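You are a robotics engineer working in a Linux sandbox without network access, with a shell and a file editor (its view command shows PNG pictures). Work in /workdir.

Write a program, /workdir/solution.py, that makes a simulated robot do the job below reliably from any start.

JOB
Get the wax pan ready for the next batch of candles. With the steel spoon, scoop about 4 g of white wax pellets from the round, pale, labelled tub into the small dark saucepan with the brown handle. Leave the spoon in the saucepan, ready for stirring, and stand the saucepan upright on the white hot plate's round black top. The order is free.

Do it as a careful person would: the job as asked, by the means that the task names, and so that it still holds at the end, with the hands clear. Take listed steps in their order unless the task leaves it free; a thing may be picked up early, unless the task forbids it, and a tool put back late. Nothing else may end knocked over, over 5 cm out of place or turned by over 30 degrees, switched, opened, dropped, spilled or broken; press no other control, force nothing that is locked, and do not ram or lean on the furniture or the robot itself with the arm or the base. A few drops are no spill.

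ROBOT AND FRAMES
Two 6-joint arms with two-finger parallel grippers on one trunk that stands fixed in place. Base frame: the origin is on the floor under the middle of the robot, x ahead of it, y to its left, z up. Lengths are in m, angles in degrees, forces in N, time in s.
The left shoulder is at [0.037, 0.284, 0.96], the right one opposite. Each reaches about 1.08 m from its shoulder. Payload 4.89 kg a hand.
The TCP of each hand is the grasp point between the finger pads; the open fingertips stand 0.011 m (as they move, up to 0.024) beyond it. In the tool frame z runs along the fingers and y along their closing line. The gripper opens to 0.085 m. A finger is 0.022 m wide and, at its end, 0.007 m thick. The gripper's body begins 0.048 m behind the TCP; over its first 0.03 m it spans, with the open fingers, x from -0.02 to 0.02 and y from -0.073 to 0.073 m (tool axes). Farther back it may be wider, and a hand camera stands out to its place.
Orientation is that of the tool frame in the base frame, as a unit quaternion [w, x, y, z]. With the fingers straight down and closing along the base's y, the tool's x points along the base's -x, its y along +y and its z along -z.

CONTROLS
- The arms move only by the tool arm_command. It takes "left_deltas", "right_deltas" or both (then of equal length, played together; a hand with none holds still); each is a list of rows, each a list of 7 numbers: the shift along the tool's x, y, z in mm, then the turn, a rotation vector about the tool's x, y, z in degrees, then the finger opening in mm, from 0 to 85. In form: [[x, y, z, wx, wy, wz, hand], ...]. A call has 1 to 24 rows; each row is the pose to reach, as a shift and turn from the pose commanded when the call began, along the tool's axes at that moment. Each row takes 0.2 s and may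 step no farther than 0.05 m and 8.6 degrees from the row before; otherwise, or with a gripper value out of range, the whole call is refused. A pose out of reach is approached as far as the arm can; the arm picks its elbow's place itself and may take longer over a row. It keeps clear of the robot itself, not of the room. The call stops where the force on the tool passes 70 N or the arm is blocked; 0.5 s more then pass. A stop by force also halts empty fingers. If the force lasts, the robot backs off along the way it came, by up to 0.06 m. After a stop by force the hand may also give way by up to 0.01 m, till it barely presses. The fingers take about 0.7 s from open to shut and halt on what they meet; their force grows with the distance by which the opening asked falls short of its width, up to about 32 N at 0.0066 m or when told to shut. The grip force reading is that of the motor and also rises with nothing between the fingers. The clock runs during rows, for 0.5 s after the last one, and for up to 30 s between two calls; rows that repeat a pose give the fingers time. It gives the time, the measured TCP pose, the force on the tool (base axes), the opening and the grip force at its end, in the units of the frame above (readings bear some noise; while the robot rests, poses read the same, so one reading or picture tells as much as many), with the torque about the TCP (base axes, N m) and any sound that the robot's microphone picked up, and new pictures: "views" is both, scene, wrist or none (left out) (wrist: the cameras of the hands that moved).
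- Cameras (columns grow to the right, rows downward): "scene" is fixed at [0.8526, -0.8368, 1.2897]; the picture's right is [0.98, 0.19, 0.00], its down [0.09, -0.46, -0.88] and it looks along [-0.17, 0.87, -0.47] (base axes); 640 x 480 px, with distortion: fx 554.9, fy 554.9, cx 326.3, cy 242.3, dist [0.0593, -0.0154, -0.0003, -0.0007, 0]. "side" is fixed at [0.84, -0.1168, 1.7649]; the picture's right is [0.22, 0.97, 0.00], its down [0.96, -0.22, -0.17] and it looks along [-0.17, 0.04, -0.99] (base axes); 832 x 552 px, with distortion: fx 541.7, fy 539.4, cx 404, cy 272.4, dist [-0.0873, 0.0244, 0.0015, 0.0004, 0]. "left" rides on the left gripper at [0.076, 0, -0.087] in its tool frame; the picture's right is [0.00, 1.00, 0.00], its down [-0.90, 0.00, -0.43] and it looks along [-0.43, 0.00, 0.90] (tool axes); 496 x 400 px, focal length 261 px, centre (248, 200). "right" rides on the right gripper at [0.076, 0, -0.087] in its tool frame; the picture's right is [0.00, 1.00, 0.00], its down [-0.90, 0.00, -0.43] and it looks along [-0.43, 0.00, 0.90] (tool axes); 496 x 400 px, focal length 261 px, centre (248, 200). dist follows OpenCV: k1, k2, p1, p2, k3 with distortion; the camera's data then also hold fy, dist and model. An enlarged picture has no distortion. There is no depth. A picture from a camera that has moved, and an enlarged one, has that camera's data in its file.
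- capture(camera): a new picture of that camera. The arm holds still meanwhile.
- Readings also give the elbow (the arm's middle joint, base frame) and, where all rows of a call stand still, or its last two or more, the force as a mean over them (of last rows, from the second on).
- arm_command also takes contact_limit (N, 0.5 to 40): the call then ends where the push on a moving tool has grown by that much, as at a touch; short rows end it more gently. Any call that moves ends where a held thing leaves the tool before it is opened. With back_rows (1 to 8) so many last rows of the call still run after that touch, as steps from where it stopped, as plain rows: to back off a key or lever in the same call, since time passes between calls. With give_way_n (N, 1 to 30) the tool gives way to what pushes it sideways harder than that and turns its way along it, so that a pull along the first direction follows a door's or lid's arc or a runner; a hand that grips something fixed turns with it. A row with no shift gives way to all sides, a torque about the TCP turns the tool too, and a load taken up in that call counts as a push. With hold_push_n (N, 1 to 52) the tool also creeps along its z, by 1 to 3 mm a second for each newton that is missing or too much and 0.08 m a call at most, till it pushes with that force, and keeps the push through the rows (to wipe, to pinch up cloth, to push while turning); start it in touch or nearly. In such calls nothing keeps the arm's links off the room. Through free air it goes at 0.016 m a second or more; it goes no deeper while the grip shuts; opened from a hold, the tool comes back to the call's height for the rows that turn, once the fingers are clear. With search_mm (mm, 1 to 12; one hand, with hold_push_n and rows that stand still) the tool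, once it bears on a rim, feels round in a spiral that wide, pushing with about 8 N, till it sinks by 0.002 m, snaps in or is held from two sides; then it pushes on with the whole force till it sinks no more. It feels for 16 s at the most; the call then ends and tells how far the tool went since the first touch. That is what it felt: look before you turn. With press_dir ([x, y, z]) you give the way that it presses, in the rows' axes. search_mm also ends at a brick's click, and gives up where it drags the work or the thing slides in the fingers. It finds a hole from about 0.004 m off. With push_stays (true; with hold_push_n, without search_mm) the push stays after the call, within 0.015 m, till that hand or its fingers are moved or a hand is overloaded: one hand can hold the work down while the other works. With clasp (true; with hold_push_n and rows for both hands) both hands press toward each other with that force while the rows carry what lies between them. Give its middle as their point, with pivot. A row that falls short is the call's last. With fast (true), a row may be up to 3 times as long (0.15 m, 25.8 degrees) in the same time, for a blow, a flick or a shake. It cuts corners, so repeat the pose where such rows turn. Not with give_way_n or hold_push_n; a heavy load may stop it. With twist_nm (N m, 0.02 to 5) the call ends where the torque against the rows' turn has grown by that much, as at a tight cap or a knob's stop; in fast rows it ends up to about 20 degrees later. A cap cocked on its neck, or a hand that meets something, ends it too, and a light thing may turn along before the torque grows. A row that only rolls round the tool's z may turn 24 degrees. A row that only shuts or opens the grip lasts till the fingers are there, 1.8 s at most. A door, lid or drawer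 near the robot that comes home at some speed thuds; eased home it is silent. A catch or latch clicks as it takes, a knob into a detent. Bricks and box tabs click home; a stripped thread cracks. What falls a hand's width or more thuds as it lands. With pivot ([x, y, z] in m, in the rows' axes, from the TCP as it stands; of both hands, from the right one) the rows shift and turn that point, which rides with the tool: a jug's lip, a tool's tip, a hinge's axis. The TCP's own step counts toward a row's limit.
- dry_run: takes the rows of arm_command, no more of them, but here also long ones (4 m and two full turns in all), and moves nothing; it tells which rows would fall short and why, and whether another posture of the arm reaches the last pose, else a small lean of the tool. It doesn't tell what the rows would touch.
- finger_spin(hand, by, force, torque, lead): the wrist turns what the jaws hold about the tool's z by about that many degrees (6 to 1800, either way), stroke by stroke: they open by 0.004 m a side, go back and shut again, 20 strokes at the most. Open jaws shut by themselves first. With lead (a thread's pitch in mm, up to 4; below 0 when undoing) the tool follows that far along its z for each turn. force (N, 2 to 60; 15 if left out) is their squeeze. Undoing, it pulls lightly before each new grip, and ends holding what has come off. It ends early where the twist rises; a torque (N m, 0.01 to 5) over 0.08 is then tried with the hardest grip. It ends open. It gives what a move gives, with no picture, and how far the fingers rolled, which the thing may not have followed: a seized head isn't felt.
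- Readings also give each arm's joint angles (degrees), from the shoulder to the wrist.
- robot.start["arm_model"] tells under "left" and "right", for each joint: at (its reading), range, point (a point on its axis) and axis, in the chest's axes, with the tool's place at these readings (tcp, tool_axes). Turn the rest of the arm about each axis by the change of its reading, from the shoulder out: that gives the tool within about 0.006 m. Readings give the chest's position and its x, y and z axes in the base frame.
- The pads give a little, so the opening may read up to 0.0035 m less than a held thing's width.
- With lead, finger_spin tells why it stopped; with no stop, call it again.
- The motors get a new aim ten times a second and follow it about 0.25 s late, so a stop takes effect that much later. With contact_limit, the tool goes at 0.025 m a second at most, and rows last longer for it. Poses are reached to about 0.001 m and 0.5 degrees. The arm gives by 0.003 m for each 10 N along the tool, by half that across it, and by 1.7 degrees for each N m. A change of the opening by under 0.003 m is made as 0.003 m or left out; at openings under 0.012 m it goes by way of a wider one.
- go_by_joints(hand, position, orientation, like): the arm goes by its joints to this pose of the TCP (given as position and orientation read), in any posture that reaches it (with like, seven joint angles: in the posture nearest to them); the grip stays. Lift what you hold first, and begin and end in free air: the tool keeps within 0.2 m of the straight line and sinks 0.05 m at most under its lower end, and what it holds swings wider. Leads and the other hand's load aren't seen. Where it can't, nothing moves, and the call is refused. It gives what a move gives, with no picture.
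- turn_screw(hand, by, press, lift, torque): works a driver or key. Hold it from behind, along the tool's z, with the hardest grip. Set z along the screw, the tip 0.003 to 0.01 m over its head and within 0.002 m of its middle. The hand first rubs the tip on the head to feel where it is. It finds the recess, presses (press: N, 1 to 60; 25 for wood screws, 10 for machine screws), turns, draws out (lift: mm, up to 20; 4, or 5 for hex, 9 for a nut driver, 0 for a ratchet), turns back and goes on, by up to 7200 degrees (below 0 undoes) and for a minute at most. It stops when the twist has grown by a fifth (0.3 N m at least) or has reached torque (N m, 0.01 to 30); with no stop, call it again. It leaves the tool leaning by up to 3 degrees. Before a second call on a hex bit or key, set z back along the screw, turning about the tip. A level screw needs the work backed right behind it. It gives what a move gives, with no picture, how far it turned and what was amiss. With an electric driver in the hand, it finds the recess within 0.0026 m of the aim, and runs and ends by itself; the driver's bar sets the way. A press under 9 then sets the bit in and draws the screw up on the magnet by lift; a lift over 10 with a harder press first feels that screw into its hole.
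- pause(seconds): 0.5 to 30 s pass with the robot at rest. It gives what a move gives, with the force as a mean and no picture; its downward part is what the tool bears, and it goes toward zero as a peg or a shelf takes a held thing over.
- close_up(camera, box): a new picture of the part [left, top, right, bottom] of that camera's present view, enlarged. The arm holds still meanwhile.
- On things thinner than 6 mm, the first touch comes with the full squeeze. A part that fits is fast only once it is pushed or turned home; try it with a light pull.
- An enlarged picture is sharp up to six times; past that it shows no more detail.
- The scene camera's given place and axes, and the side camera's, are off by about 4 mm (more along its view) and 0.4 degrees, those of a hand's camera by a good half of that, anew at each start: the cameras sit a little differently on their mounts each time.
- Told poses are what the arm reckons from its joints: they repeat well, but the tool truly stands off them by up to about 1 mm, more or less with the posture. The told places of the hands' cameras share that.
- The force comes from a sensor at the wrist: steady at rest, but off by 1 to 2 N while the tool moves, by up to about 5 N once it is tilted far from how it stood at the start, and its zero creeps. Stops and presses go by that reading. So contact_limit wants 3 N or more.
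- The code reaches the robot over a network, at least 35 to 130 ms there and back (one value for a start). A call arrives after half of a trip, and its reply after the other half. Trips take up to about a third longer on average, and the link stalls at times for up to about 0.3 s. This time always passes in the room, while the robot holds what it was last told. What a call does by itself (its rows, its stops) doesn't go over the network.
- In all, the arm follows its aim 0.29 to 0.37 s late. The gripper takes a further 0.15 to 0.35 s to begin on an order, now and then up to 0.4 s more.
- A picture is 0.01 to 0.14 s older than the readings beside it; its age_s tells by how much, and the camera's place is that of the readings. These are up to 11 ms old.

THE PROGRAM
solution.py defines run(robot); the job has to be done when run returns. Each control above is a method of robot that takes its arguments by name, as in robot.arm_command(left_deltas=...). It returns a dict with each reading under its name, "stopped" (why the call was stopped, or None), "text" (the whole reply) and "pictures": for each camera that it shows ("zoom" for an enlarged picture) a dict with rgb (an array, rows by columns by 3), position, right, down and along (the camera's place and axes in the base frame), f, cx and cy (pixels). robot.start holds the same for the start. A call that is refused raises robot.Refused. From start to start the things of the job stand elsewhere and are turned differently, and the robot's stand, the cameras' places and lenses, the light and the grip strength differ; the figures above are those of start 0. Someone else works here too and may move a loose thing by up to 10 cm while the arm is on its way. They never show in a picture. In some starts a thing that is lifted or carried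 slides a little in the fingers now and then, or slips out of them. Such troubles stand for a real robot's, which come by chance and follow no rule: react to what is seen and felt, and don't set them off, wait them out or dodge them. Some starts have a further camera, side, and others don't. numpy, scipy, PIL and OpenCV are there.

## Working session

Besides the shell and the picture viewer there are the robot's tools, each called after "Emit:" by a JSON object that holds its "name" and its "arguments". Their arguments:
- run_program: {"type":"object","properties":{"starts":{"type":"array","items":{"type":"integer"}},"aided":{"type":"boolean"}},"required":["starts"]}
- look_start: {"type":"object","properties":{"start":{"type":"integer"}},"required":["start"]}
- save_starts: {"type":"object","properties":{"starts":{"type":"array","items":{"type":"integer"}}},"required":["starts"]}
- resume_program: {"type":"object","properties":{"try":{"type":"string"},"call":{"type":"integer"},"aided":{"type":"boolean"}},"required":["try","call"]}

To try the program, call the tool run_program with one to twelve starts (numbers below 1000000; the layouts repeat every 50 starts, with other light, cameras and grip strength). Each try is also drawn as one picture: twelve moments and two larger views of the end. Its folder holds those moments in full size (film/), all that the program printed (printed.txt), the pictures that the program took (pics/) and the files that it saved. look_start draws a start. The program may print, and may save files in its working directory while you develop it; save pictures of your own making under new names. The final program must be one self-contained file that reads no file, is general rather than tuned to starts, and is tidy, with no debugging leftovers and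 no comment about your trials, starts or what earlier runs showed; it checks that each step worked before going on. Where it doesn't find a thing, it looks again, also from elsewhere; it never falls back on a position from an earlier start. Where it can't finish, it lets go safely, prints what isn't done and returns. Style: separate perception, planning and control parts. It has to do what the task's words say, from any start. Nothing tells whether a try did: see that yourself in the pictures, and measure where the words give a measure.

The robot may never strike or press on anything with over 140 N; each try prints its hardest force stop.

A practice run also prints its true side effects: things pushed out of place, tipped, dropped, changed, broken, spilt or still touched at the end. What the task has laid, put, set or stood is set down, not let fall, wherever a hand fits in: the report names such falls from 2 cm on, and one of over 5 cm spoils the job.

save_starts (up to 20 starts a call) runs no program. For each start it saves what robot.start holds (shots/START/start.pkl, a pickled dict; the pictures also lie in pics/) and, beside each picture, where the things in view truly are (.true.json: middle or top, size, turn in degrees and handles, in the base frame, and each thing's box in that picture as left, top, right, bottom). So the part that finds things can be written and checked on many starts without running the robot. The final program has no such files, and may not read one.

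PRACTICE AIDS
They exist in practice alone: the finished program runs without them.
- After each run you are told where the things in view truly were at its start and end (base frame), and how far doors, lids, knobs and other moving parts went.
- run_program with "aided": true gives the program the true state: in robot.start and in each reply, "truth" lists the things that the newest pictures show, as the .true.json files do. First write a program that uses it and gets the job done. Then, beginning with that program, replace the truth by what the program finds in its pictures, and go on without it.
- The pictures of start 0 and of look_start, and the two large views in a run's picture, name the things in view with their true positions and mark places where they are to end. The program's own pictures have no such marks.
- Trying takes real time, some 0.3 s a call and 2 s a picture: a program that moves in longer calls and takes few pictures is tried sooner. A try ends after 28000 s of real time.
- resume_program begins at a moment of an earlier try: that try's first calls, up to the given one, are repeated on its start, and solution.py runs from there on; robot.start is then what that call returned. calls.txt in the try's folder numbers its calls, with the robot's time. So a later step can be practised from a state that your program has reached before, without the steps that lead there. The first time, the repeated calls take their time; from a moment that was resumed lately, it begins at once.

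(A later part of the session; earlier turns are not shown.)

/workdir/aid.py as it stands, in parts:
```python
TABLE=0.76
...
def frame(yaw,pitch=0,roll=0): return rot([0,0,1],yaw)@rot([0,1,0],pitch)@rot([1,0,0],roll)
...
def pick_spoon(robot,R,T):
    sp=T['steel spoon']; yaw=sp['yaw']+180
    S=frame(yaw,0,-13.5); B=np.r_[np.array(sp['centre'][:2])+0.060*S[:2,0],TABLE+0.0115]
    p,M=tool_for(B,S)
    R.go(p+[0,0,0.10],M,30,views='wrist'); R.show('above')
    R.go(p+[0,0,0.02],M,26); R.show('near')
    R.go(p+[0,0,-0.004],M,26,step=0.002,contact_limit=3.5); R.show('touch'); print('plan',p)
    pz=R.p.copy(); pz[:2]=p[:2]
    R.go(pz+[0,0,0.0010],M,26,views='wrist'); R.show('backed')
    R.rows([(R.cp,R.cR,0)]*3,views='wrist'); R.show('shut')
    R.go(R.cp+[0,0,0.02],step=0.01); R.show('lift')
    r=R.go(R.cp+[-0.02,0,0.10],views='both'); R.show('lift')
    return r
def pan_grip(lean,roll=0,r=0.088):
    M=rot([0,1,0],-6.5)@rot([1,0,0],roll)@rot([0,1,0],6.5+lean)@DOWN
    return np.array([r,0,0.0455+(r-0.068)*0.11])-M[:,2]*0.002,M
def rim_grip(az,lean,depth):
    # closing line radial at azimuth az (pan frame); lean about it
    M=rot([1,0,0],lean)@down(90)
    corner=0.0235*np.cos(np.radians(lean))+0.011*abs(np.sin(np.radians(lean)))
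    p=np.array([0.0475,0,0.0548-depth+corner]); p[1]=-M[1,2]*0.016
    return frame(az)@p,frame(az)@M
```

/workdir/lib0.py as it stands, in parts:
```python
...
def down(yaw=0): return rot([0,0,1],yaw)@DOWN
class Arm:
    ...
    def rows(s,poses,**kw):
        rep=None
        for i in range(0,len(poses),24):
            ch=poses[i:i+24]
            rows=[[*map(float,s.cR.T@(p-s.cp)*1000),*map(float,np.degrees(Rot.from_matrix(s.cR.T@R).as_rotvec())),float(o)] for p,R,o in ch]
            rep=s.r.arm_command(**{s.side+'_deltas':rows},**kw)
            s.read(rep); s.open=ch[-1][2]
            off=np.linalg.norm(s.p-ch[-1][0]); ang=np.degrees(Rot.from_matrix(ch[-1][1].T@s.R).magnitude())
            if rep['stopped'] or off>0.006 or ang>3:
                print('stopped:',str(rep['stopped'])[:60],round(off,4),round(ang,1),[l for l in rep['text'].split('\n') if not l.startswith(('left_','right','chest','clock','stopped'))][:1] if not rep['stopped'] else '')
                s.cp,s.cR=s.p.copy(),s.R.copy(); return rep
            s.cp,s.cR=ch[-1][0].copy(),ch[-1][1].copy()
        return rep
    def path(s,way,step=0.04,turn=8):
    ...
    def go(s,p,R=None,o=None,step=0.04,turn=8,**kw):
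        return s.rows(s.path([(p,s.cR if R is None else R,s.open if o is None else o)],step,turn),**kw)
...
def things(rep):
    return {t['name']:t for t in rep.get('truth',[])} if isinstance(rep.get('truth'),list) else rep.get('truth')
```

View /workdir/tmp/m.png

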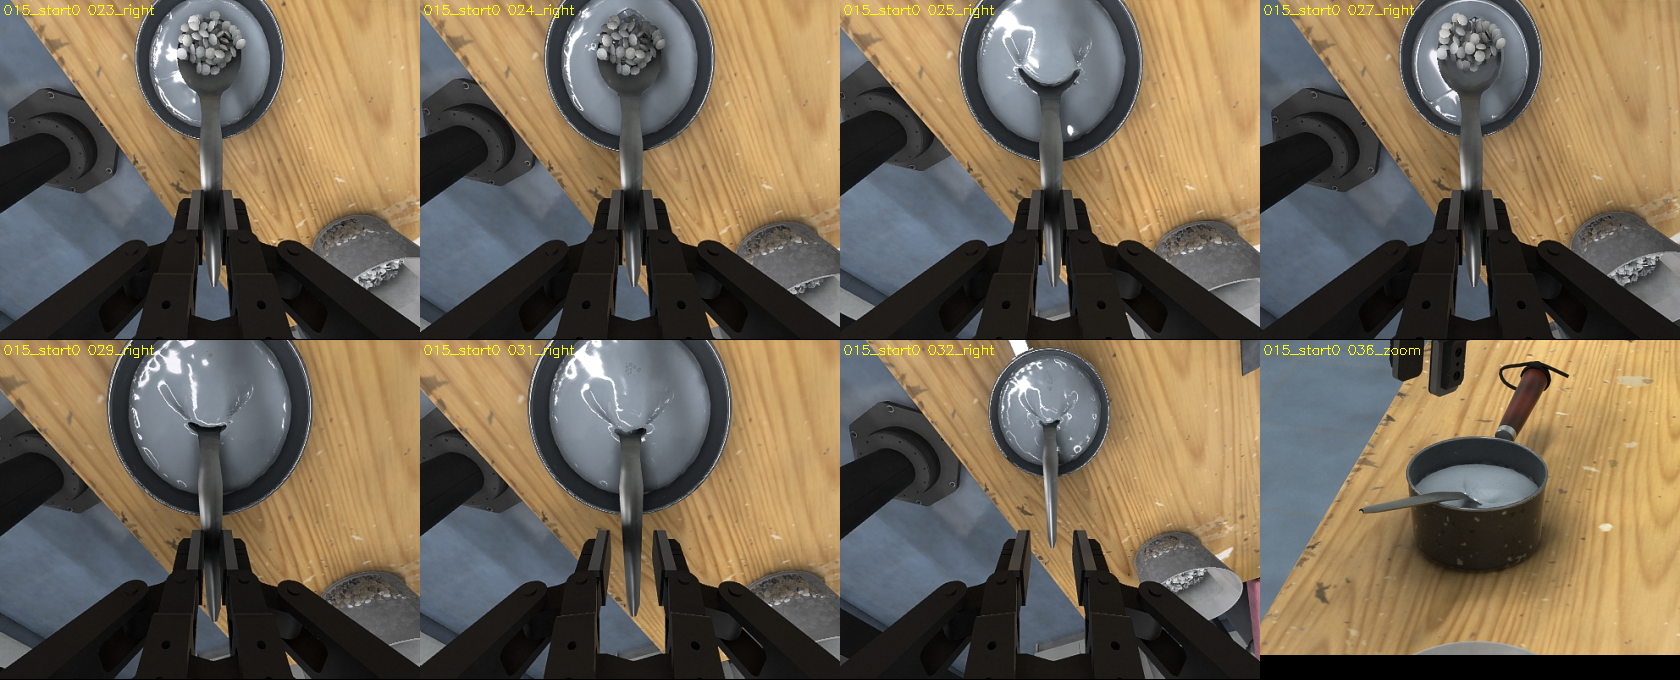

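```bash
cd /workdir; cat > p1.py <<'E'
def run(robot):
    log=[]
    def P(*a): log.append(' '.join(map(str,a)))
    try: body(robot,P)
    finally: open('log.txt','w').write('\n'.join(log)+'\n')
def body(robot,P):
    T=things(robot.start)
    L=Arm(robot,'left'); R=Arm(robot,'right'); L.show=R.show=lambda *a:None
    t=T['wax pan']; pan=np.array(t['centre']); py=t['yaw']; pan[:2]-=0.0575*frame(py)[:2,0]; pan[2]=TABLE
    gp,gM=rim_grip(45,-30,0.015) if GRIP=='rim' else pan_grip(58,0,0.084)
    op=25 if GRIP=='rim' else 45
    def hold(c,yaw,o=0): return (np.asarray(c)+frame(yaw)@gp,frame(yaw)@gM,o)
    def rel(A,name,tag):
        t=things(A.last).get(name)
        if t: P(tag,A.last['clock'],(A.R.T@(np.array(t['centre'])-A.p)*1000).round().astype(int),'tilt',t['tilt'],'foot',t['foot_top_z'][0],'gap',A.gap,A.ff,A.last['stopped'] or '')
        else: P(tag,'unseen',A.gap,A.last['stopped'])
    R.go([0.55,-0.35,1.1])
    L.rows(L.path([(np.array([0.62,0.2,1.0]),down(0),op),hold(pan+[0,0,0.12],py,op)]))
    p,M,_=hold(pan,py)
    L.rows(L.path([(p-M[:,2]*0.05,M,op)],step=0.02),views='wrist')
    t=things(L.last)['wax pan']; pan2=np.array(t['centre']); py=t['yaw']; pan2[:2]-=0.0575*frame(py)[:2,0]; pan2[2]=TABLE
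    P('moved',(pan2-pan).round(3)); pan=pan2
    p,M,_=hold(pan,py)
    L.rows(L.path([(p-M[:,2]*0.05,M,op),(p,M,op)],step=0.02))
    L.rows([(L.cp,L.cR,0)]*2,views='wrist'); rel(L,'wax pan','shut')
    for dz,dx in ((0.015,0),(0.09,0),(0.09,-0.08),(0.09,0.08),(0.09,0),(0.012,0)):
        L.rows(L.path([hold(pan+[dx,0,dz],py)],step=0.008),views='wrist'); rel(L,'wax pan',dz)
        if L.gap<0.002: break
    else: L.rows(L.path([hold(pan,py)],step=0.004))
    L.rows([(L.cp,L.cR,op)]*2)
    L.go(L.cp-L.cR[:,2]*0.05); L.go(L.cp+[0,0,0.08]); L.go([0.6,0.35,1.08],down(0))
    T=things(robot.capture(camera='side'))
    pick_spoon(robot,R,T); rel(R,'steel spoon','spoon')
    c=R.cp.copy()
    for d in ([-0.15,0,0.03],[-0.15,0.1,0.05],[-0.1,-0.1,0.03],[0,0,0]):
        R.go(c+d,step=0.01,views='wrist'); rel(R,'steel spoon','spoon')
E
(cat lib0.py kin.py aid.py; echo "GRIP='rim'"; cat p1.py) > solution.py; sed -i "s/print('plan',p)/pass/; s/print('stopped:',str/0 and print('stopped:',str/" solution.py
```

```text
(no output)
```

Emit:
{"name": "run_program", "arguments": {"starts": [3,7,8,9,10,11,13,14], "aided": true}}

```text
start 3: the program ran to its end; ended at 67 s after 28 calls; force stops 0; side effects: none; picture: runs/016_start3/film.png
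truly, at the start (base frame, m): steel spoon middle [0.866, -0.174, 0.769], turned -93.0 degrees; wax pellet tub middle [0.612, -0.255, 0.798], turned -75.0 degrees; wax pan middle [0.698, 0.148, 0.793], turned 66.0 degrees; hot plate ring top [0.946, -0.023, 0.826], turned -94.0 degrees
truly, at the end (base frame, m): steel spoon middle [0.867, -0.175, 0.769], turned -92.0 degrees; wax pellet tub middle [0.612, -0.255, 0.798], turned -75.0 degrees; wax pan middle [0.7, 0.146, 0.793], turned 62.0 degrees; hot plate ring top [0.946, -0.023, 0.826], turned -94.0 degrees; wax-filled foil mould middle [0.947, -0.224, 0.767], turned 89.0 degrees; foil mould middle [0.985, -0.208, 0.767], turned 125.0 degrees; hot plate knob middle [0.856, -0.046, 0.792], turned to -0.0 degrees (shut 0.0, open 240.0); foil mould middle [1.004, -0.256, 0.767], turned -73.0 degrees; foil mould middle [1.003, -0.163, 0.767], turned 141.0 degrees; foil mould middle [1.033, -0.191, 0.767], turned -139.0 degrees; foil mould middle [1.038, -0.232, 0.767], turned -91.0 degrees; hot plate middle [0.941, -0.02, 0.794], turned -91.0 degrees; foil mould middle [0.936, -0.411, 0.767], turned 54.0 degrees; foil mould middle [1.048, -0.272, 0.767], turned 52.0 degrees; foil mould middle [1.015, -0.365, 0.767], turned -122.0 degrees; square felt mat middle [0.949, -0.02, 0.761], its own corners [[0.863, 0.079, 0.761], [0.853, -0.108, 0.761], [1.035, -0.118, 0.761], [1.045, 0.069, 0.761]], 100% lying open
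truly, parts that move: hot plate knob turns from 0 (shut) to 240 (open) degrees: 0 at the start, 0 to 0 on the way, -0 at the end; blue socket switch turns from -13 (shut) to 13 (open) degrees: 13 at the start, 13 to 13 on the way, 13 at the end

start 7: the program ran to its end; ended at 72 s after 29 calls; force stops 0; side effects: spoon is still touched; picture: runs/016_start7/film.png
truly, at the start (base frame, m): steel spoon middle [0.916, -0.086, 0.769], turned -88.0 degrees; wax pellet tub middle [0.683, -0.024, 0.798], turned -96.0 degrees; wax pan middle [0.733, 0.294, 0.793], turned 76.0 degrees; hot plate ring top [0.983, 0.072, 0.826], turned -89.0 degrees
truly, at the end (base frame, m): steel spoon middle [0.897, -0.085, 0.888], turned -87.0 degrees; wax pellet tub middle [0.683, -0.024, 0.798], turned -96.0 degrees; wax pan middle [0.732, 0.295, 0.793], turned 77.0 degrees; hot plate ring top [0.983, 0.072, 0.826], turned -89.0 degrees; wax-filled foil mould middle [1.001, -0.129, 0.767], turned 94.0 degrees; foil mould middle [1.038, -0.11, 0.767], turned 130.0 degrees; hot plate knob middle [0.896, 0.041, 0.792], turned to -0.0 degrees (shut 0.0, open 240.0); foil mould middle [1.061, -0.156, 0.767], turned -68.0 degrees; foil mould middle [1.052, -0.063, 0.767], turned 146.0 degrees; foil mould middle [1.084, -0.089, 0.767], turned -134.0 degrees; foil mould middle [1.093, -0.129, 0.767], turned -86.0 degrees; hot plate middle [0.978, 0.073, 0.794], turned -86.0 degrees; foil mould middle [1.105, -0.169, 0.767], turned 57.0 degrees; foil mould middle [1.006, -0.316, 0.767], turned 59.0 degrees; square felt mat middle [0.986, 0.075, 0.761], its own corners [[0.891, 0.166, 0.761], [0.897, -0.021, 0.761], [1.08, -0.016, 0.761], [1.074, 0.172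, 0.761]], 100% lying open; foil mould middle [1.081, -0.263, 0.767], turned -117.0 degrees
truly, parts that move: hot plate knob turns from 0 (shut) to 240 (open) degrees: 0 at the start, 0 to 0 on the way, -0 at the end; blue socket switch turns from -13 (shut) to 13 (open) degrees: 13 at the start, 13 to 13 on the way, 13 at the end; second yellow socket switch turns from -13 (shut) to 13 (open) degrees: 13 at the start, 13 to 13 on the way, 13 at the end

start 8: the program ran to its end; ended at 68 s after 28 calls; force stops 0; side effects: spoon is still touched; picture: runs/016_start8/film.png
truly, at the start (base frame, m): steel spoon middle [0.92, -0.018, 0.769], turned -85.0 degrees; wax pellet tub middle [0.714, -0.093, 0.798], turned 94.0 degrees; wax pan middle [0.749, 0.092, 0.793], turned 94.0 degrees; hot plate ring top [0.977, 0.143, 0.826], turned -86.0 degrees
truly, at the end (base frame, m): steel spoon middle [0.9, -0.017, 0.888], turned -84.0 degrees; wax pellet tub middle [0.714, -0.093, 0.798], turned 94.0 degrees; wax pan middle [0.751, 0.089, 0.793], turned 89.0 degrees; hot plate ring top [0.977, 0.143, 0.826], turned -86.0 degrees; wax-filled foil mould middle [1.007, -0.056, 0.767], turned 97.0 degrees; foil mould middle [1.042, -0.036, 0.767], turned 133.0 degrees; hot plate knob middle [0.892, 0.107, 0.792], turned to -0.0 degrees (shut 0.0, open 240.0); foil mould middle [1.068, -0.08, 0.767], turned -65.0 degrees; foil mould middle [1.054, 0.012, 0.767], turned 149.0 degrees; foil mould middle [1.088, -0.012, 0.767], turned -130.0 degrees; foil mould middle [1.099, -0.052, 0.767], turned -83.0 degrees; hot plate middle [0.972, 0.144, 0.794], turned -83.0 degrees; foil mould middle [1.114, -0.09, 0.767], turned 60.0 degrees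; foil mould middle [1.023, -0.243, 0.767], turned 62.0 degrees; square felt mat middle [0.981, 0.146, 0.761], its own corners [[0.881, 0.232, 0.761], [0.897, 0.046, 0.761], [1.079, 0.061, 0.761], [1.063, 0.248, 0.761]], 100% lying open; foil mould middle [1.094, -0.186, 0.767], turned -114.0 degrees
truly, parts that move: hot plate knob turns from 0 (shut) to 240 (open) degrees: 0 at the start, 0 to 0 on the way, -0 at the end

start 9: the program ran to its end; ended at 65 s after 28 calls; force stops 0; side effects: spoon is still touched; picture: runs/016_start9/film.png
truly, at the start (base frame, m): steel spoon middle [0.865, -0.242, 0.769], turned -94.0 degrees; wax pellet tub middle [0.617, -0.095, 0.798], turned -101.0 degrees; wax pan middle [0.69, 0.15, 0.793], turned 88.0 degrees; hot plate ring top [0.947, -0.092, 0.826], turned -95.0 degrees; hot plate knob middle [0.858, -0.113, 0.792], turned to 0.0 degrees (shut 0.0, open 240.0); wax-filled foil mould middle [0.945, -0.293, 0.767], turned 88.0 degrees; hot plate middle [0.943, -0.089, 0.794], turned -92.0 degrees
truly, at the end (base frame, m): steel spoon middle [0.846, -0.242, 0.889], turned -93.0 degrees; wax pellet tub middle [0.617, -0.095, 0.798], turned -101.0 degrees; wax pan middle [0.689, 0.151, 0.793], turned 88.0 degrees; hot plate ring top [0.947, -0.092, 0.826], turned -95.0 degrees; wax-filled foil mould middle [0.945, -0.293, 0.767], turned 88.0 degrees; foil mould middle [0.984, -0.278, 0.767], turned 124.0 degrees; hot plate knob middle [0.858, -0.113, 0.792], turned to -0.0 degrees (shut 0.0, open 240.0); foil mould middle [1.002, -0.326, 0.767], turned -74.0 degrees; foil mould middle [1.002, -0.233, 0.767], turned 140.0 degrees; foil mould middle [1.032, -0.261, 0.767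], turned -139.0 degrees; foil mould middle [1.037, -0.303, 0.767], turned -92.0 degrees; hot plate middle [0.943, -0.089, 0.794], turned -92.0 degrees; foil mould middle [0.932, -0.48, 0.767], turned 53.0 degrees; foil mould middle [1.045, -0.343, 0.767], turned 51.0 degrees; foil mould middle [1.011, -0.435, 0.767], turned -123.0 degrees; square felt mat middle [0.951, -0.089, 0.761], its own corners [[0.866, 0.011, 0.761], [0.853, -0.175, 0.761], [1.035, -0.188, 0.761], [1.048, -0.001, 0.761]], 100% lying open
truly, parts that move: hot plate knob turns from 0 (shut) to 240 (open) degrees: 0 at the start, 0 to 0 on the way, -0 at the end

start 10: the program ran to its end; ended at 65 s after 28 calls; force stops 0; side effects: none; picture: runs/016_start10/film.png
truly, at the start (base frame, m): steel spoon middle [0.888, -0.157, 0.769], turned -90.0 degrees; wax pellet tub middle [0.754, -0.236, 0.798], turned -79.0 degrees; wax pan middle [0.736, 0.043, 0.793], turned 113.0 degrees; hot plate ring top [0.958, -0.001, 0.826], turned -90.0 degrees
truly, at the end (base frame, m): steel spoon middle [0.888, -0.157, 0.769], turned -90.0 degrees; wax pellet tub middle [0.752, -0.236, 0.798], turned -79.0 degrees; wax pan middle [0.735, 0.043, 0.793], turned 114.0 degrees; hot plate ring top [0.958, -0.001, 0.826], turned -90.0 degrees; wax-filled foil mould middle [0.972, -0.202, 0.767], turned 93.0 degrees; foil mould middle [1.009, -0.183, 0.767], turned 128.0 degrees; hot plate knob middle [0.871, -0.029, 0.792], turned to 0.0 degrees (shut 0.0, open 240.0); foil mould middle [1.031, -0.23, 0.767], turned -69.0 degrees; foil mould middle [1.024, -0.137, 0.767], turned 145.0 degrees; foil mould middle [1.056, -0.163, 0.767], turned -135.0 degrees; foil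 mould middle [1.064, -0.204, 0.767], turned -87.0 degrees; hot plate middle [0.953, 0.001, 0.794], turned -88.0 degrees; foil mould middle [1.076, -0.244, 0.767], turned 55.0 degrees; foil mould middle [0.973, -0.389, 0.767], turned 58.0 degrees; foil mould middle [1.049, -0.338, 0.767], turned -119.0 degrees; square felt mat middle [0.962, 0.003, 0.761], its own corners [[0.869, 0.096, 0.761], [0.871, -0.091, 0.761], [1.053, -0.09, 0.761], [1.051, 0.097, 0.761]], 100% lying open
truly, parts that move: hot plate knob turns from 0 (shut) to 240 (open) degrees: 0 at the start, 0 to 0 on the way, 0 at the end

start 11: the program ran to its end; ended at 65 s after 28 calls; force stops 0; side effects: spoon is still touched; picture: runs/016_start11/film.png
truly, at the start (base frame, m): steel spoon middle [0.864, -0.159, 0.769], turned -92.0 degrees; wax pellet tub middle [0.649, -0.227, 0.798], turned 103.0 degrees; wax pan middle [0.701, -0.003, 0.793], turned 69.0 degrees; hot plate ring top [0.942, -0.006, 0.826], turned -93.0 degrees; foil mould middle [0.938, -0.395, 0.767], turned 55.0 degrees; hot plate knob middle [0.853, -0.03, 0.792], turned to 0.0 degrees (shut 0.0, open 240.0); wax-filled foil mould middle [0.946, -0.207, 0.767], turned 90.0 degrees
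truly, at the end (base frame, m): steel spoon middle [0.846, -0.159, 0.888], turned -91.0 degrees; wax pellet tub middle [0.649, -0.227, 0.798], turned 103.0 degrees; wax pan middle [0.701, -0.002, 0.793], turned 68.0 degrees; hot plate ring top [0.942, -0.006, 0.826], turned -93.0 degrees; wax-filled foil mould middle [0.946, -0.207, 0.767], turned 90.0 degrees; foil mould middle [0.984, -0.191, 0.767], turned 126.0 degrees; hot plate knob middle [0.853, -0.03, 0.792], turned to -0.0 degrees (shut 0.0, open 240.0); foil mould middle [1.004, -0.238, 0.767], turned -72.0 degrees; foil mould middle [1.001, -0.146, 0.767], turned 142.0 degrees; foil mould middle [1.032, -0.173, 0.767], turned -138.0 degrees; foil mould middle [1.038, -0.214, 0.767], turned -90.0 degrees; hot plate middle [0.937, -0.004, 0.794], turned -90.0 degrees; foil mould middle [1.047, -0.254, 0.767], turned 53.0 degrees; foil mould middle [0.938, -0.395, 0.767], turned 55.0 degrees; foil mould middle [1.016, -0.347, 0.767], turned -122.0 degrees; square felt mat middle [0.946, -0.003, 0.761], its own corners [[0.857, 0.095, 0.761], [0.85, -0.092, 0.761], [1.032, -0.1, 0.761], [1.04, 0.087, 0.761]], 100% lying open
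truly, parts that move: hot plate knob turns from 0 (shut) to 240 (open) degrees: 0 at the start, 0 to 0 on the way, -0 at the end

start 13: the program ran to its end; ended at 66 s after 28 calls; force stops 0; side effects: spoon is still touched; picture: runs/016_start13/film.png
truly, at the start (base frame, m): steel spoon middle [0.827, -0.215, 0.769], turned -95.0 degrees; wax pellet tub middle [0.592, -0.25, 0.798], turned 9.0 degrees; wax pan middle [0.713, 0.181, 0.793], turned 60.0 degrees; hot plate ring top [0.912, -0.066, 0.826], turned -96.0 degrees; hot plate knob middle [0.822, -0.086, 0.792], turned to 0.0 degrees (shut 0.0, open 240.0); wax-filled foil mould middle [0.906, -0.267, 0.767], turned 87.0 degrees; hot plate middle [0.907, -0.064, 0.794], turned -93.0 degrees; phone charger middle [0.877, 0.407, 0.771], turned -98.0 degrees
truly, at the end (base frame, m): steel spoon middle [0.808, -0.214, 0.888], turned -94.0 degrees; wax pellet tub middle [0.592, -0.25, 0.798], turned 9.0 degrees; wax pan middle [0.71, 0.176, 0.793], turned 55.0 degrees; hot plate ring top [0.912, -0.066, 0.826], turned -96.0 degrees; wax-filled foil mould middle [0.906, -0.267, 0.767], turned 87.0 degrees; foil mould middle [0.945, -0.253, 0.767], turned 123.0 degrees; hot plate knob middle [0.822, -0.086, 0.792], turned to -0.0 degrees (shut 0.0, open 240.0); foil mould middle [0.963, -0.301, 0.767], turned -75.0 degrees; foil mould middle [0.964, -0.208, 0.767], turned 139.0 degrees; foil mould middle [0.994, -0.237, 0.767], turned -140.0 degrees; foil mould middle [0.998, -0.278, 0.767], turned -92.0 degrees; hot plate middle [0.907, -0.064, 0.794], turned -93.0 degrees; foil mould middle [0.89, -0.454, 0.767], turned 52.0 degrees; foil mould middle [1.006, -0.319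, 0.767], turned 50.0 degrees; foil mould middle [0.97, -0.41, 0.767], turned -124.0 degrees; square felt mat middle [0.916, -0.063, 0.761], its own corners [[0.832, 0.039, 0.761], [0.816, -0.148, 0.761], [0.998, -0.164, 0.761], [1.014, 0.023, 0.761]], 100% lying open
truly, parts that move: hot plate knob turns from 0 (shut) to 240 (open) degrees: 0 at the start, 0 to 0 on the way, -0 at the end; blue socket switch turns from -13 (shut) to 13 (open) degrees: 13 at the start, 13 to 13 on the way, 13 at the end

start 14: the program ran to its end; ended at 71 s after 28 calls; force stops 0; side effects: spoon is still touched; picture: runs/016_start14/film.png
truly, at the start (base frame, m): steel spoon middle [0.899, -0.218, 0.769], turned -96.0 degrees; wax pellet tub middle [0.705, -0.02, 0.798], turned 16.0 degrees; wax pan middle [0.767, 0.245, 0.793], turned 75.0 degrees; hot plate ring top [0.985, -0.07, 0.826], turned -96.0 degrees
truly, at the end (base frame, m): steel spoon middle [0.879, -0.218, 0.889], turned -95.0 degrees; wax pellet tub middle [0.705, -0.02, 0.798], turned 16.0 degrees; wax pan middle [0.767, 0.245, 0.793], turned 74.0 degrees; hot plate ring top [0.985, -0.07, 0.826], turned -96.0 degrees; wax-filled foil mould middle [0.977, -0.272, 0.767], turned 87.0 degrees; foil mould middle [1.016, -0.258, 0.767], turned 122.0 degrees; hot plate knob middle [0.895, -0.09, 0.792], turned to -0.0 degrees (shut 0.0, open 240.0); foil mould middle [1.033, -0.306, 0.767], turned -75.0 degrees; foil mould middle [1.036, -0.213, 0.767], turned 139.0 degrees; foil mould middle [1.065, -0.243, 0.767], turned -141.0 degrees; foil mould middle [1.068, -0.284, 0.767], turned -93.0 degrees; hot plate middle [0.98, -0.068, 0.794], turned -94.0 degrees;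 foil mould middle [0.958, -0.458, 0.767], turned 52.0 degrees; foil mould middle [1.076, -0.324, 0.767], turned 49.0 degrees; foil mould middle [1.039, -0.415, 0.767], turned -125.0 degrees; square felt mat middle [0.989, -0.068, 0.761], its own corners [[0.906, 0.035, 0.761], [0.888, -0.151, 0.761], [1.07, -0.169, 0.761], [1.088, 0.017, 0.761]], 100% lying open
truly, parts that move: blue socket switch turns from -13 (shut) to 13 (open) degrees: 13 at the start, 13 to 13 on the way, 13 at the end; hot plate knob turns from 0 (shut) to 240 (open) degrees: 0 at the start, 0 to 0 on the way, -0 at the end; second yellow socket switch turns from -13 (shut) to 13 (open) degrees: 13 at the start, 13 to 13 on the way, 13 at the end; green socket switch turns from -13 (shut) to 13 (open) degrees: 13 at the start, 13 to 13 on the way, 13 at the end
```

```bash
cd /workdir; ls; for s in 3 7 8 9 10 11 13 14; do echo "== $s"; cat runs/016_start$s/log.txt; done
```

```text
aid.py
geo.py
kin.py
lib0.py
m.py
mont.py
p1.py
pics
runs
shots
solution.py
start0
summ.py
t.py
tmp
truth.py
== 3
moved [0. 0. 0.]
shut 11.3 [26  7 52] tilt 0 foot 0.76 gap 0.0051 20.2 
0.015 12.4 [26  6 52] tilt 3 foot 0.77 gap 0.0051 20.6 
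0.09 15.1 [26  6 53] tilt 3 foot 0.845 gap 0.0051 20.0 
0.09 17.8 [23  7 58] tilt 7 foot 0.832 gap 0.004 19.1 
0.09 22.5 [23  8 58] tilt 7 foot 0.833 gap 0.004 18.8 
0.09 25.2 [23  7 58] tilt 7 foot 0.832 gap 0.004 18.8 
0.012 27.9 [23  8 58] tilt 5 foot 0.758 gap 0.0035 18.8 
spoon 51.4 [-34  -9 146] tilt 14 foot 0.755 gap 0.0 16.6 
spoon 55.3 [-60 130 205] tilt 14 foot 0.755 gap 0.0 16.7 
spoon 58.2 [-157  131  171] tilt 14 foot 0.755 gap 0.0 17.3 
spoon 63.1 [ 28  76 245] tilt 14 foot 0.755 gap 0.0 17.1 
spoon 66.8 [-35  -8 146] tilt 14 foot 0.755 gap 0.0 17.0 
== 7
moved [0. 0. 0.]
shut 13.9 [25  6 52] tilt 0 foot 0.76 gap 0.0053 18.5 
0.015 15.1 [25  6 53] tilt 3 foot 0.77 gap 0.0053 18.2 
0.09 17.9 [26  5 52] tilt 3 foot 0.844 gap 0.0053 19.0 
0.09 20.8 [26  5 52] tilt 3 foot 0.844 gap 0.0053 18.3 
0.09 25.6 [25  5 53] tilt 3 foot 0.845 gap 0.0053 18.6 
0.09 28.4 [25  5 52] tilt 3 foot 0.845 gap 0.0053 18.4 
0.012 31.2 [26  5 53] tilt 3 foot 0.767 gap 0.0053 18.5 
spoon 55.9 [28  0 43] tilt 12 foot 0.875 gap 0.0104 19.6 
spoon 60.0 [28  1 43] tilt 12 foot 0.905 gap 0.0104 19.7 
spoon 63.1 [28  1 43] tilt 12 foot 0.925 gap 0.0104 19.6 
spoon 68.2 [28  1 43] tilt 12 foot 0.905 gap 0.0104 19.3 
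spoon 72.0 [28  0 43] tilt 12 foot 0.875 gap 0.0104 19.8 
== 8
moved [0. 0. 0.]
shut 12.1 [25  5 53] tilt 0 foot 0.76 gap 0.0053 34.0 
0.015 13.1 [26  5 53] tilt 1 foot 0.772 gap 0.0053 34.4 
0.09 15.8 [23  4 57] tilt 9 foot 0.828 gap 0.0046 33.1 
0.09 18.5 [23  5 58] tilt 8 foot 0.83 gap 0.0042 32.6 
0.09 23.2 [21  7 60] tilt 7 foot 0.833 gap 0.0034 32.4 
0.09 25.8 [21  7 60] tilt 7 foot 0.833 gap 0.0034 32.2 
0.012 28.5 [21  8 60] tilt 5 foot 0.759 gap 0.003 31.9 
spoon 52.5 [28  0 43] tilt 13 foot 0.875 gap 0.0103 36.0 
spoon 56.4 [28  0 44] tilt 13 foot 0.905 gap 0.0103 36.4 
spoon 59.3 [28  0 44] tilt 13 foot 0.925 gap 0.0103 35.8 
spoon 64.2 [28  0 44] tilt 13 foot 0.905 gap 0.0103 36.3 
spoon 67.9 [28 -1 44] tilt 15 foot 0.872 gap 0.0103 35.4 
== 9
moved [0. 0. 0.]
shut 11.0 [26  6 53] tilt 0 foot 0.76 gap 0.0051 27.9 
0.015 12.0 [26  5 52] tilt 2 foot 0.771 gap 0.0051 28.4 
0.09 14.7 [26  6 52] tilt 1 foot 0.847 gap 0.0051 28.1 
0.09 17.3 [26  5 53] tilt 2 foot 0.847 gap 0.0051 28.6 
0.09 22.0 [25  6 53] tilt 2 foot 0.847 gap 0.0051 27.7 
0.09 24.6 [26  6 53] tilt 2 foot 0.847 gap 0.0051 27.9 
0.012 27.2 [26  5 53] tilt 2 foot 0.768 gap 0.0051 28.4 
spoon 49.5 [27  0 43] tilt 13 foot 0.875 gap 0.0102 29.2 
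spoon 53.4 [28 -1 43] tilt 14 foot 0.905 gap 0.0102 29.5 
spoon 56.2 [28  0 44] tilt 14 foot 0.925 gap 0.0102 29.6 
spoon 61.1 [27  0 44] tilt 14 foot 0.905 gap 0.0102 29.3 
spoon 64.7 [27  0 43] tilt 14 foot 0.875 gap 0.0102 29.3 
== 10
moved [0. 0. 0.]
shut 10.8 [26  6 53] tilt 0 foot 0.76 gap 0.0052 29.7 
0.015 12.0 [26  5 53] tilt 1 foot 0.772 gap 0.0052 30.4 
0.09 14.7 [26  6 53] tilt 1 foot 0.847 gap 0.0052 30.4 
0.09 17.5 [25  6 53] tilt 1 foot 0.848 gap 0.0052 30.3 
0.09 22.2 [26  5 52] tilt 2 foot 0.846 gap 0.0052 30.5 
0.09 25.0 [25  6 53] tilt 2 foot 0.847 gap 0.0052 30.3 
0.012 27.8 [26  6 53] tilt 2 foot 0.769 gap 0.0052 30.2 
spoon 49.5 [-39 -12 151] tilt 14 foot 0.755 gap 0.0 25.0 
spoon 53.5 [-74 126 206] tilt 14 foot 0.755 gap 0.0 25.2 
spoon 56.4 [-169  122  169] tilt 14 foot 0.755 gap 0.0 25.6 
spoon 61.4 [ 17  79 249] tilt 14 foot 0.755 gap 0.0 25.1 
spoon 65.2 [-40 -12 151] tilt 14 foot 0.755 gap 0.0 25.1 
== 11
moved [0. 0. 0.]
shut 11.1 [26  7 53] tilt 0 foot 0.76 gap 0.0052 34.1 
0.015 12.2 [26  7 54] tilt 1 foot 0.773 gap 0.0052 33.2 
0.09 14.8 [26  7 53] tilt 1 foot 0.848 gap 0.0052 34.3 
0.09 17.5 [26  6 53] tilt 1 foot 0.848 gap 0.0052 34.0 
0.09 22.1 [26  7 53] tilt 1 foot 0.848 gap 0.0052 34.2 
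0.09 24.8 [26  6 53] tilt 1 foot 0.848 gap 0.0052 33.7 
0.012 27.5 [26  7 53] tilt 1 foot 0.77 gap 0.0052 33.6 
spoon 49.5 [28  0 43] tilt 12 foot 0.875 gap 0.0104 35.7 
spoon 53.3 [28  1 43] tilt 12 foot 0.905 gap 0.0104 35.7 
spoon 56.2 [28  0 43] tilt 13 foot 0.925 gap 0.0104 35.6 
spoon 61.0 [29  1 43] tilt 13 foot 0.905 gap 0.0104 36.2 
spoon 64.7 [28  1 43] tilt 13 foot 0.875 gap 0.0104 36.0 
== 13
moved [0. 0. 0.]
shut 11.2 [25  5 52] tilt 0 foot 0.76 gap 0.0052 21.2 
0.015 12.3 [25  5 52] tilt 3 foot 0.77 gap 0.0052 20.8 
0.09 14.9 [25  5 53] tilt 3 foot 0.845 gap 0.0052 21.3 
0.09 17.6 [25  5 53] tilt 3 foot 0.845 gap 0.0052 21.7 
0.09 22.2 [25  5 52] tilt 3 foot 0.844 gap 0.0052 21.2 
0.09 24.9 [26  5 53] tilt 3 foot 0.845 gap 0.0052 21.4 
0.012 27.5 [16 10 61] tilt 8 foot 0.749 gap 0.003 18.3 
spoon 50.6 [29 -1 44] tilt 13 foot 0.875 gap 0.0104 22.9 
spoon 54.5 [29  0 44] tilt 13 foot 0.904 gap 0.0104 22.2 
spoon 57.4 [28  0 43] tilt 13 foot 0.925 gap 0.0104 22.9 
spoon 62.2 [29  0 44] tilt 13 foot 0.904 gap 0.0104 22.9 
spoon 65.8 [29  0 44] tilt 13 foot 0.875 gap 0.0104 22.6 
== 14
moved [0. 0. 0.]
shut 11.8 [26  5 53] tilt 0 foot 0.76 gap 0.0053 25.6 
0.015 13.0 [26  5 53] tilt 2 foot 0.771 gap 0.0053 26.3 
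0.09 15.8 [26  5 53] tilt 2 foot 0.846 gap 0.0053 26.6 
0.09 18.6 [26  5 52] tilt 2 foot 0.845 gap 0.0053 26.2 
0.09 23.4 [22  3 58] tilt 11 foot 0.826 gap 0.0044 25.6 
0.09 26.2 [23  3 57] tilt 11 foot 0.826 gap 0.0044 24.5 
0.012 29.0 [23  6 57] tilt 6 foot 0.757 gap 0.0044 25.1 
spoon 54.9 [28 -1 43] tilt 13 foot 0.874 gap 0.0103 27.9 
spoon 58.9 [28 -1 43] tilt 13 foot 0.904 gap 0.0103 28.3 
spoon 61.9 [27 -1 43] tilt 13 foot 0.924 gap 0.0103 28.1 
spoon 66.9 [27  0 44] tilt 13 foot 0.905 gap 0.0103 27.7 
spoon 70.7 [27 -1 43] tilt 13 foot 0.875 gap 0.0103 28.1 
```

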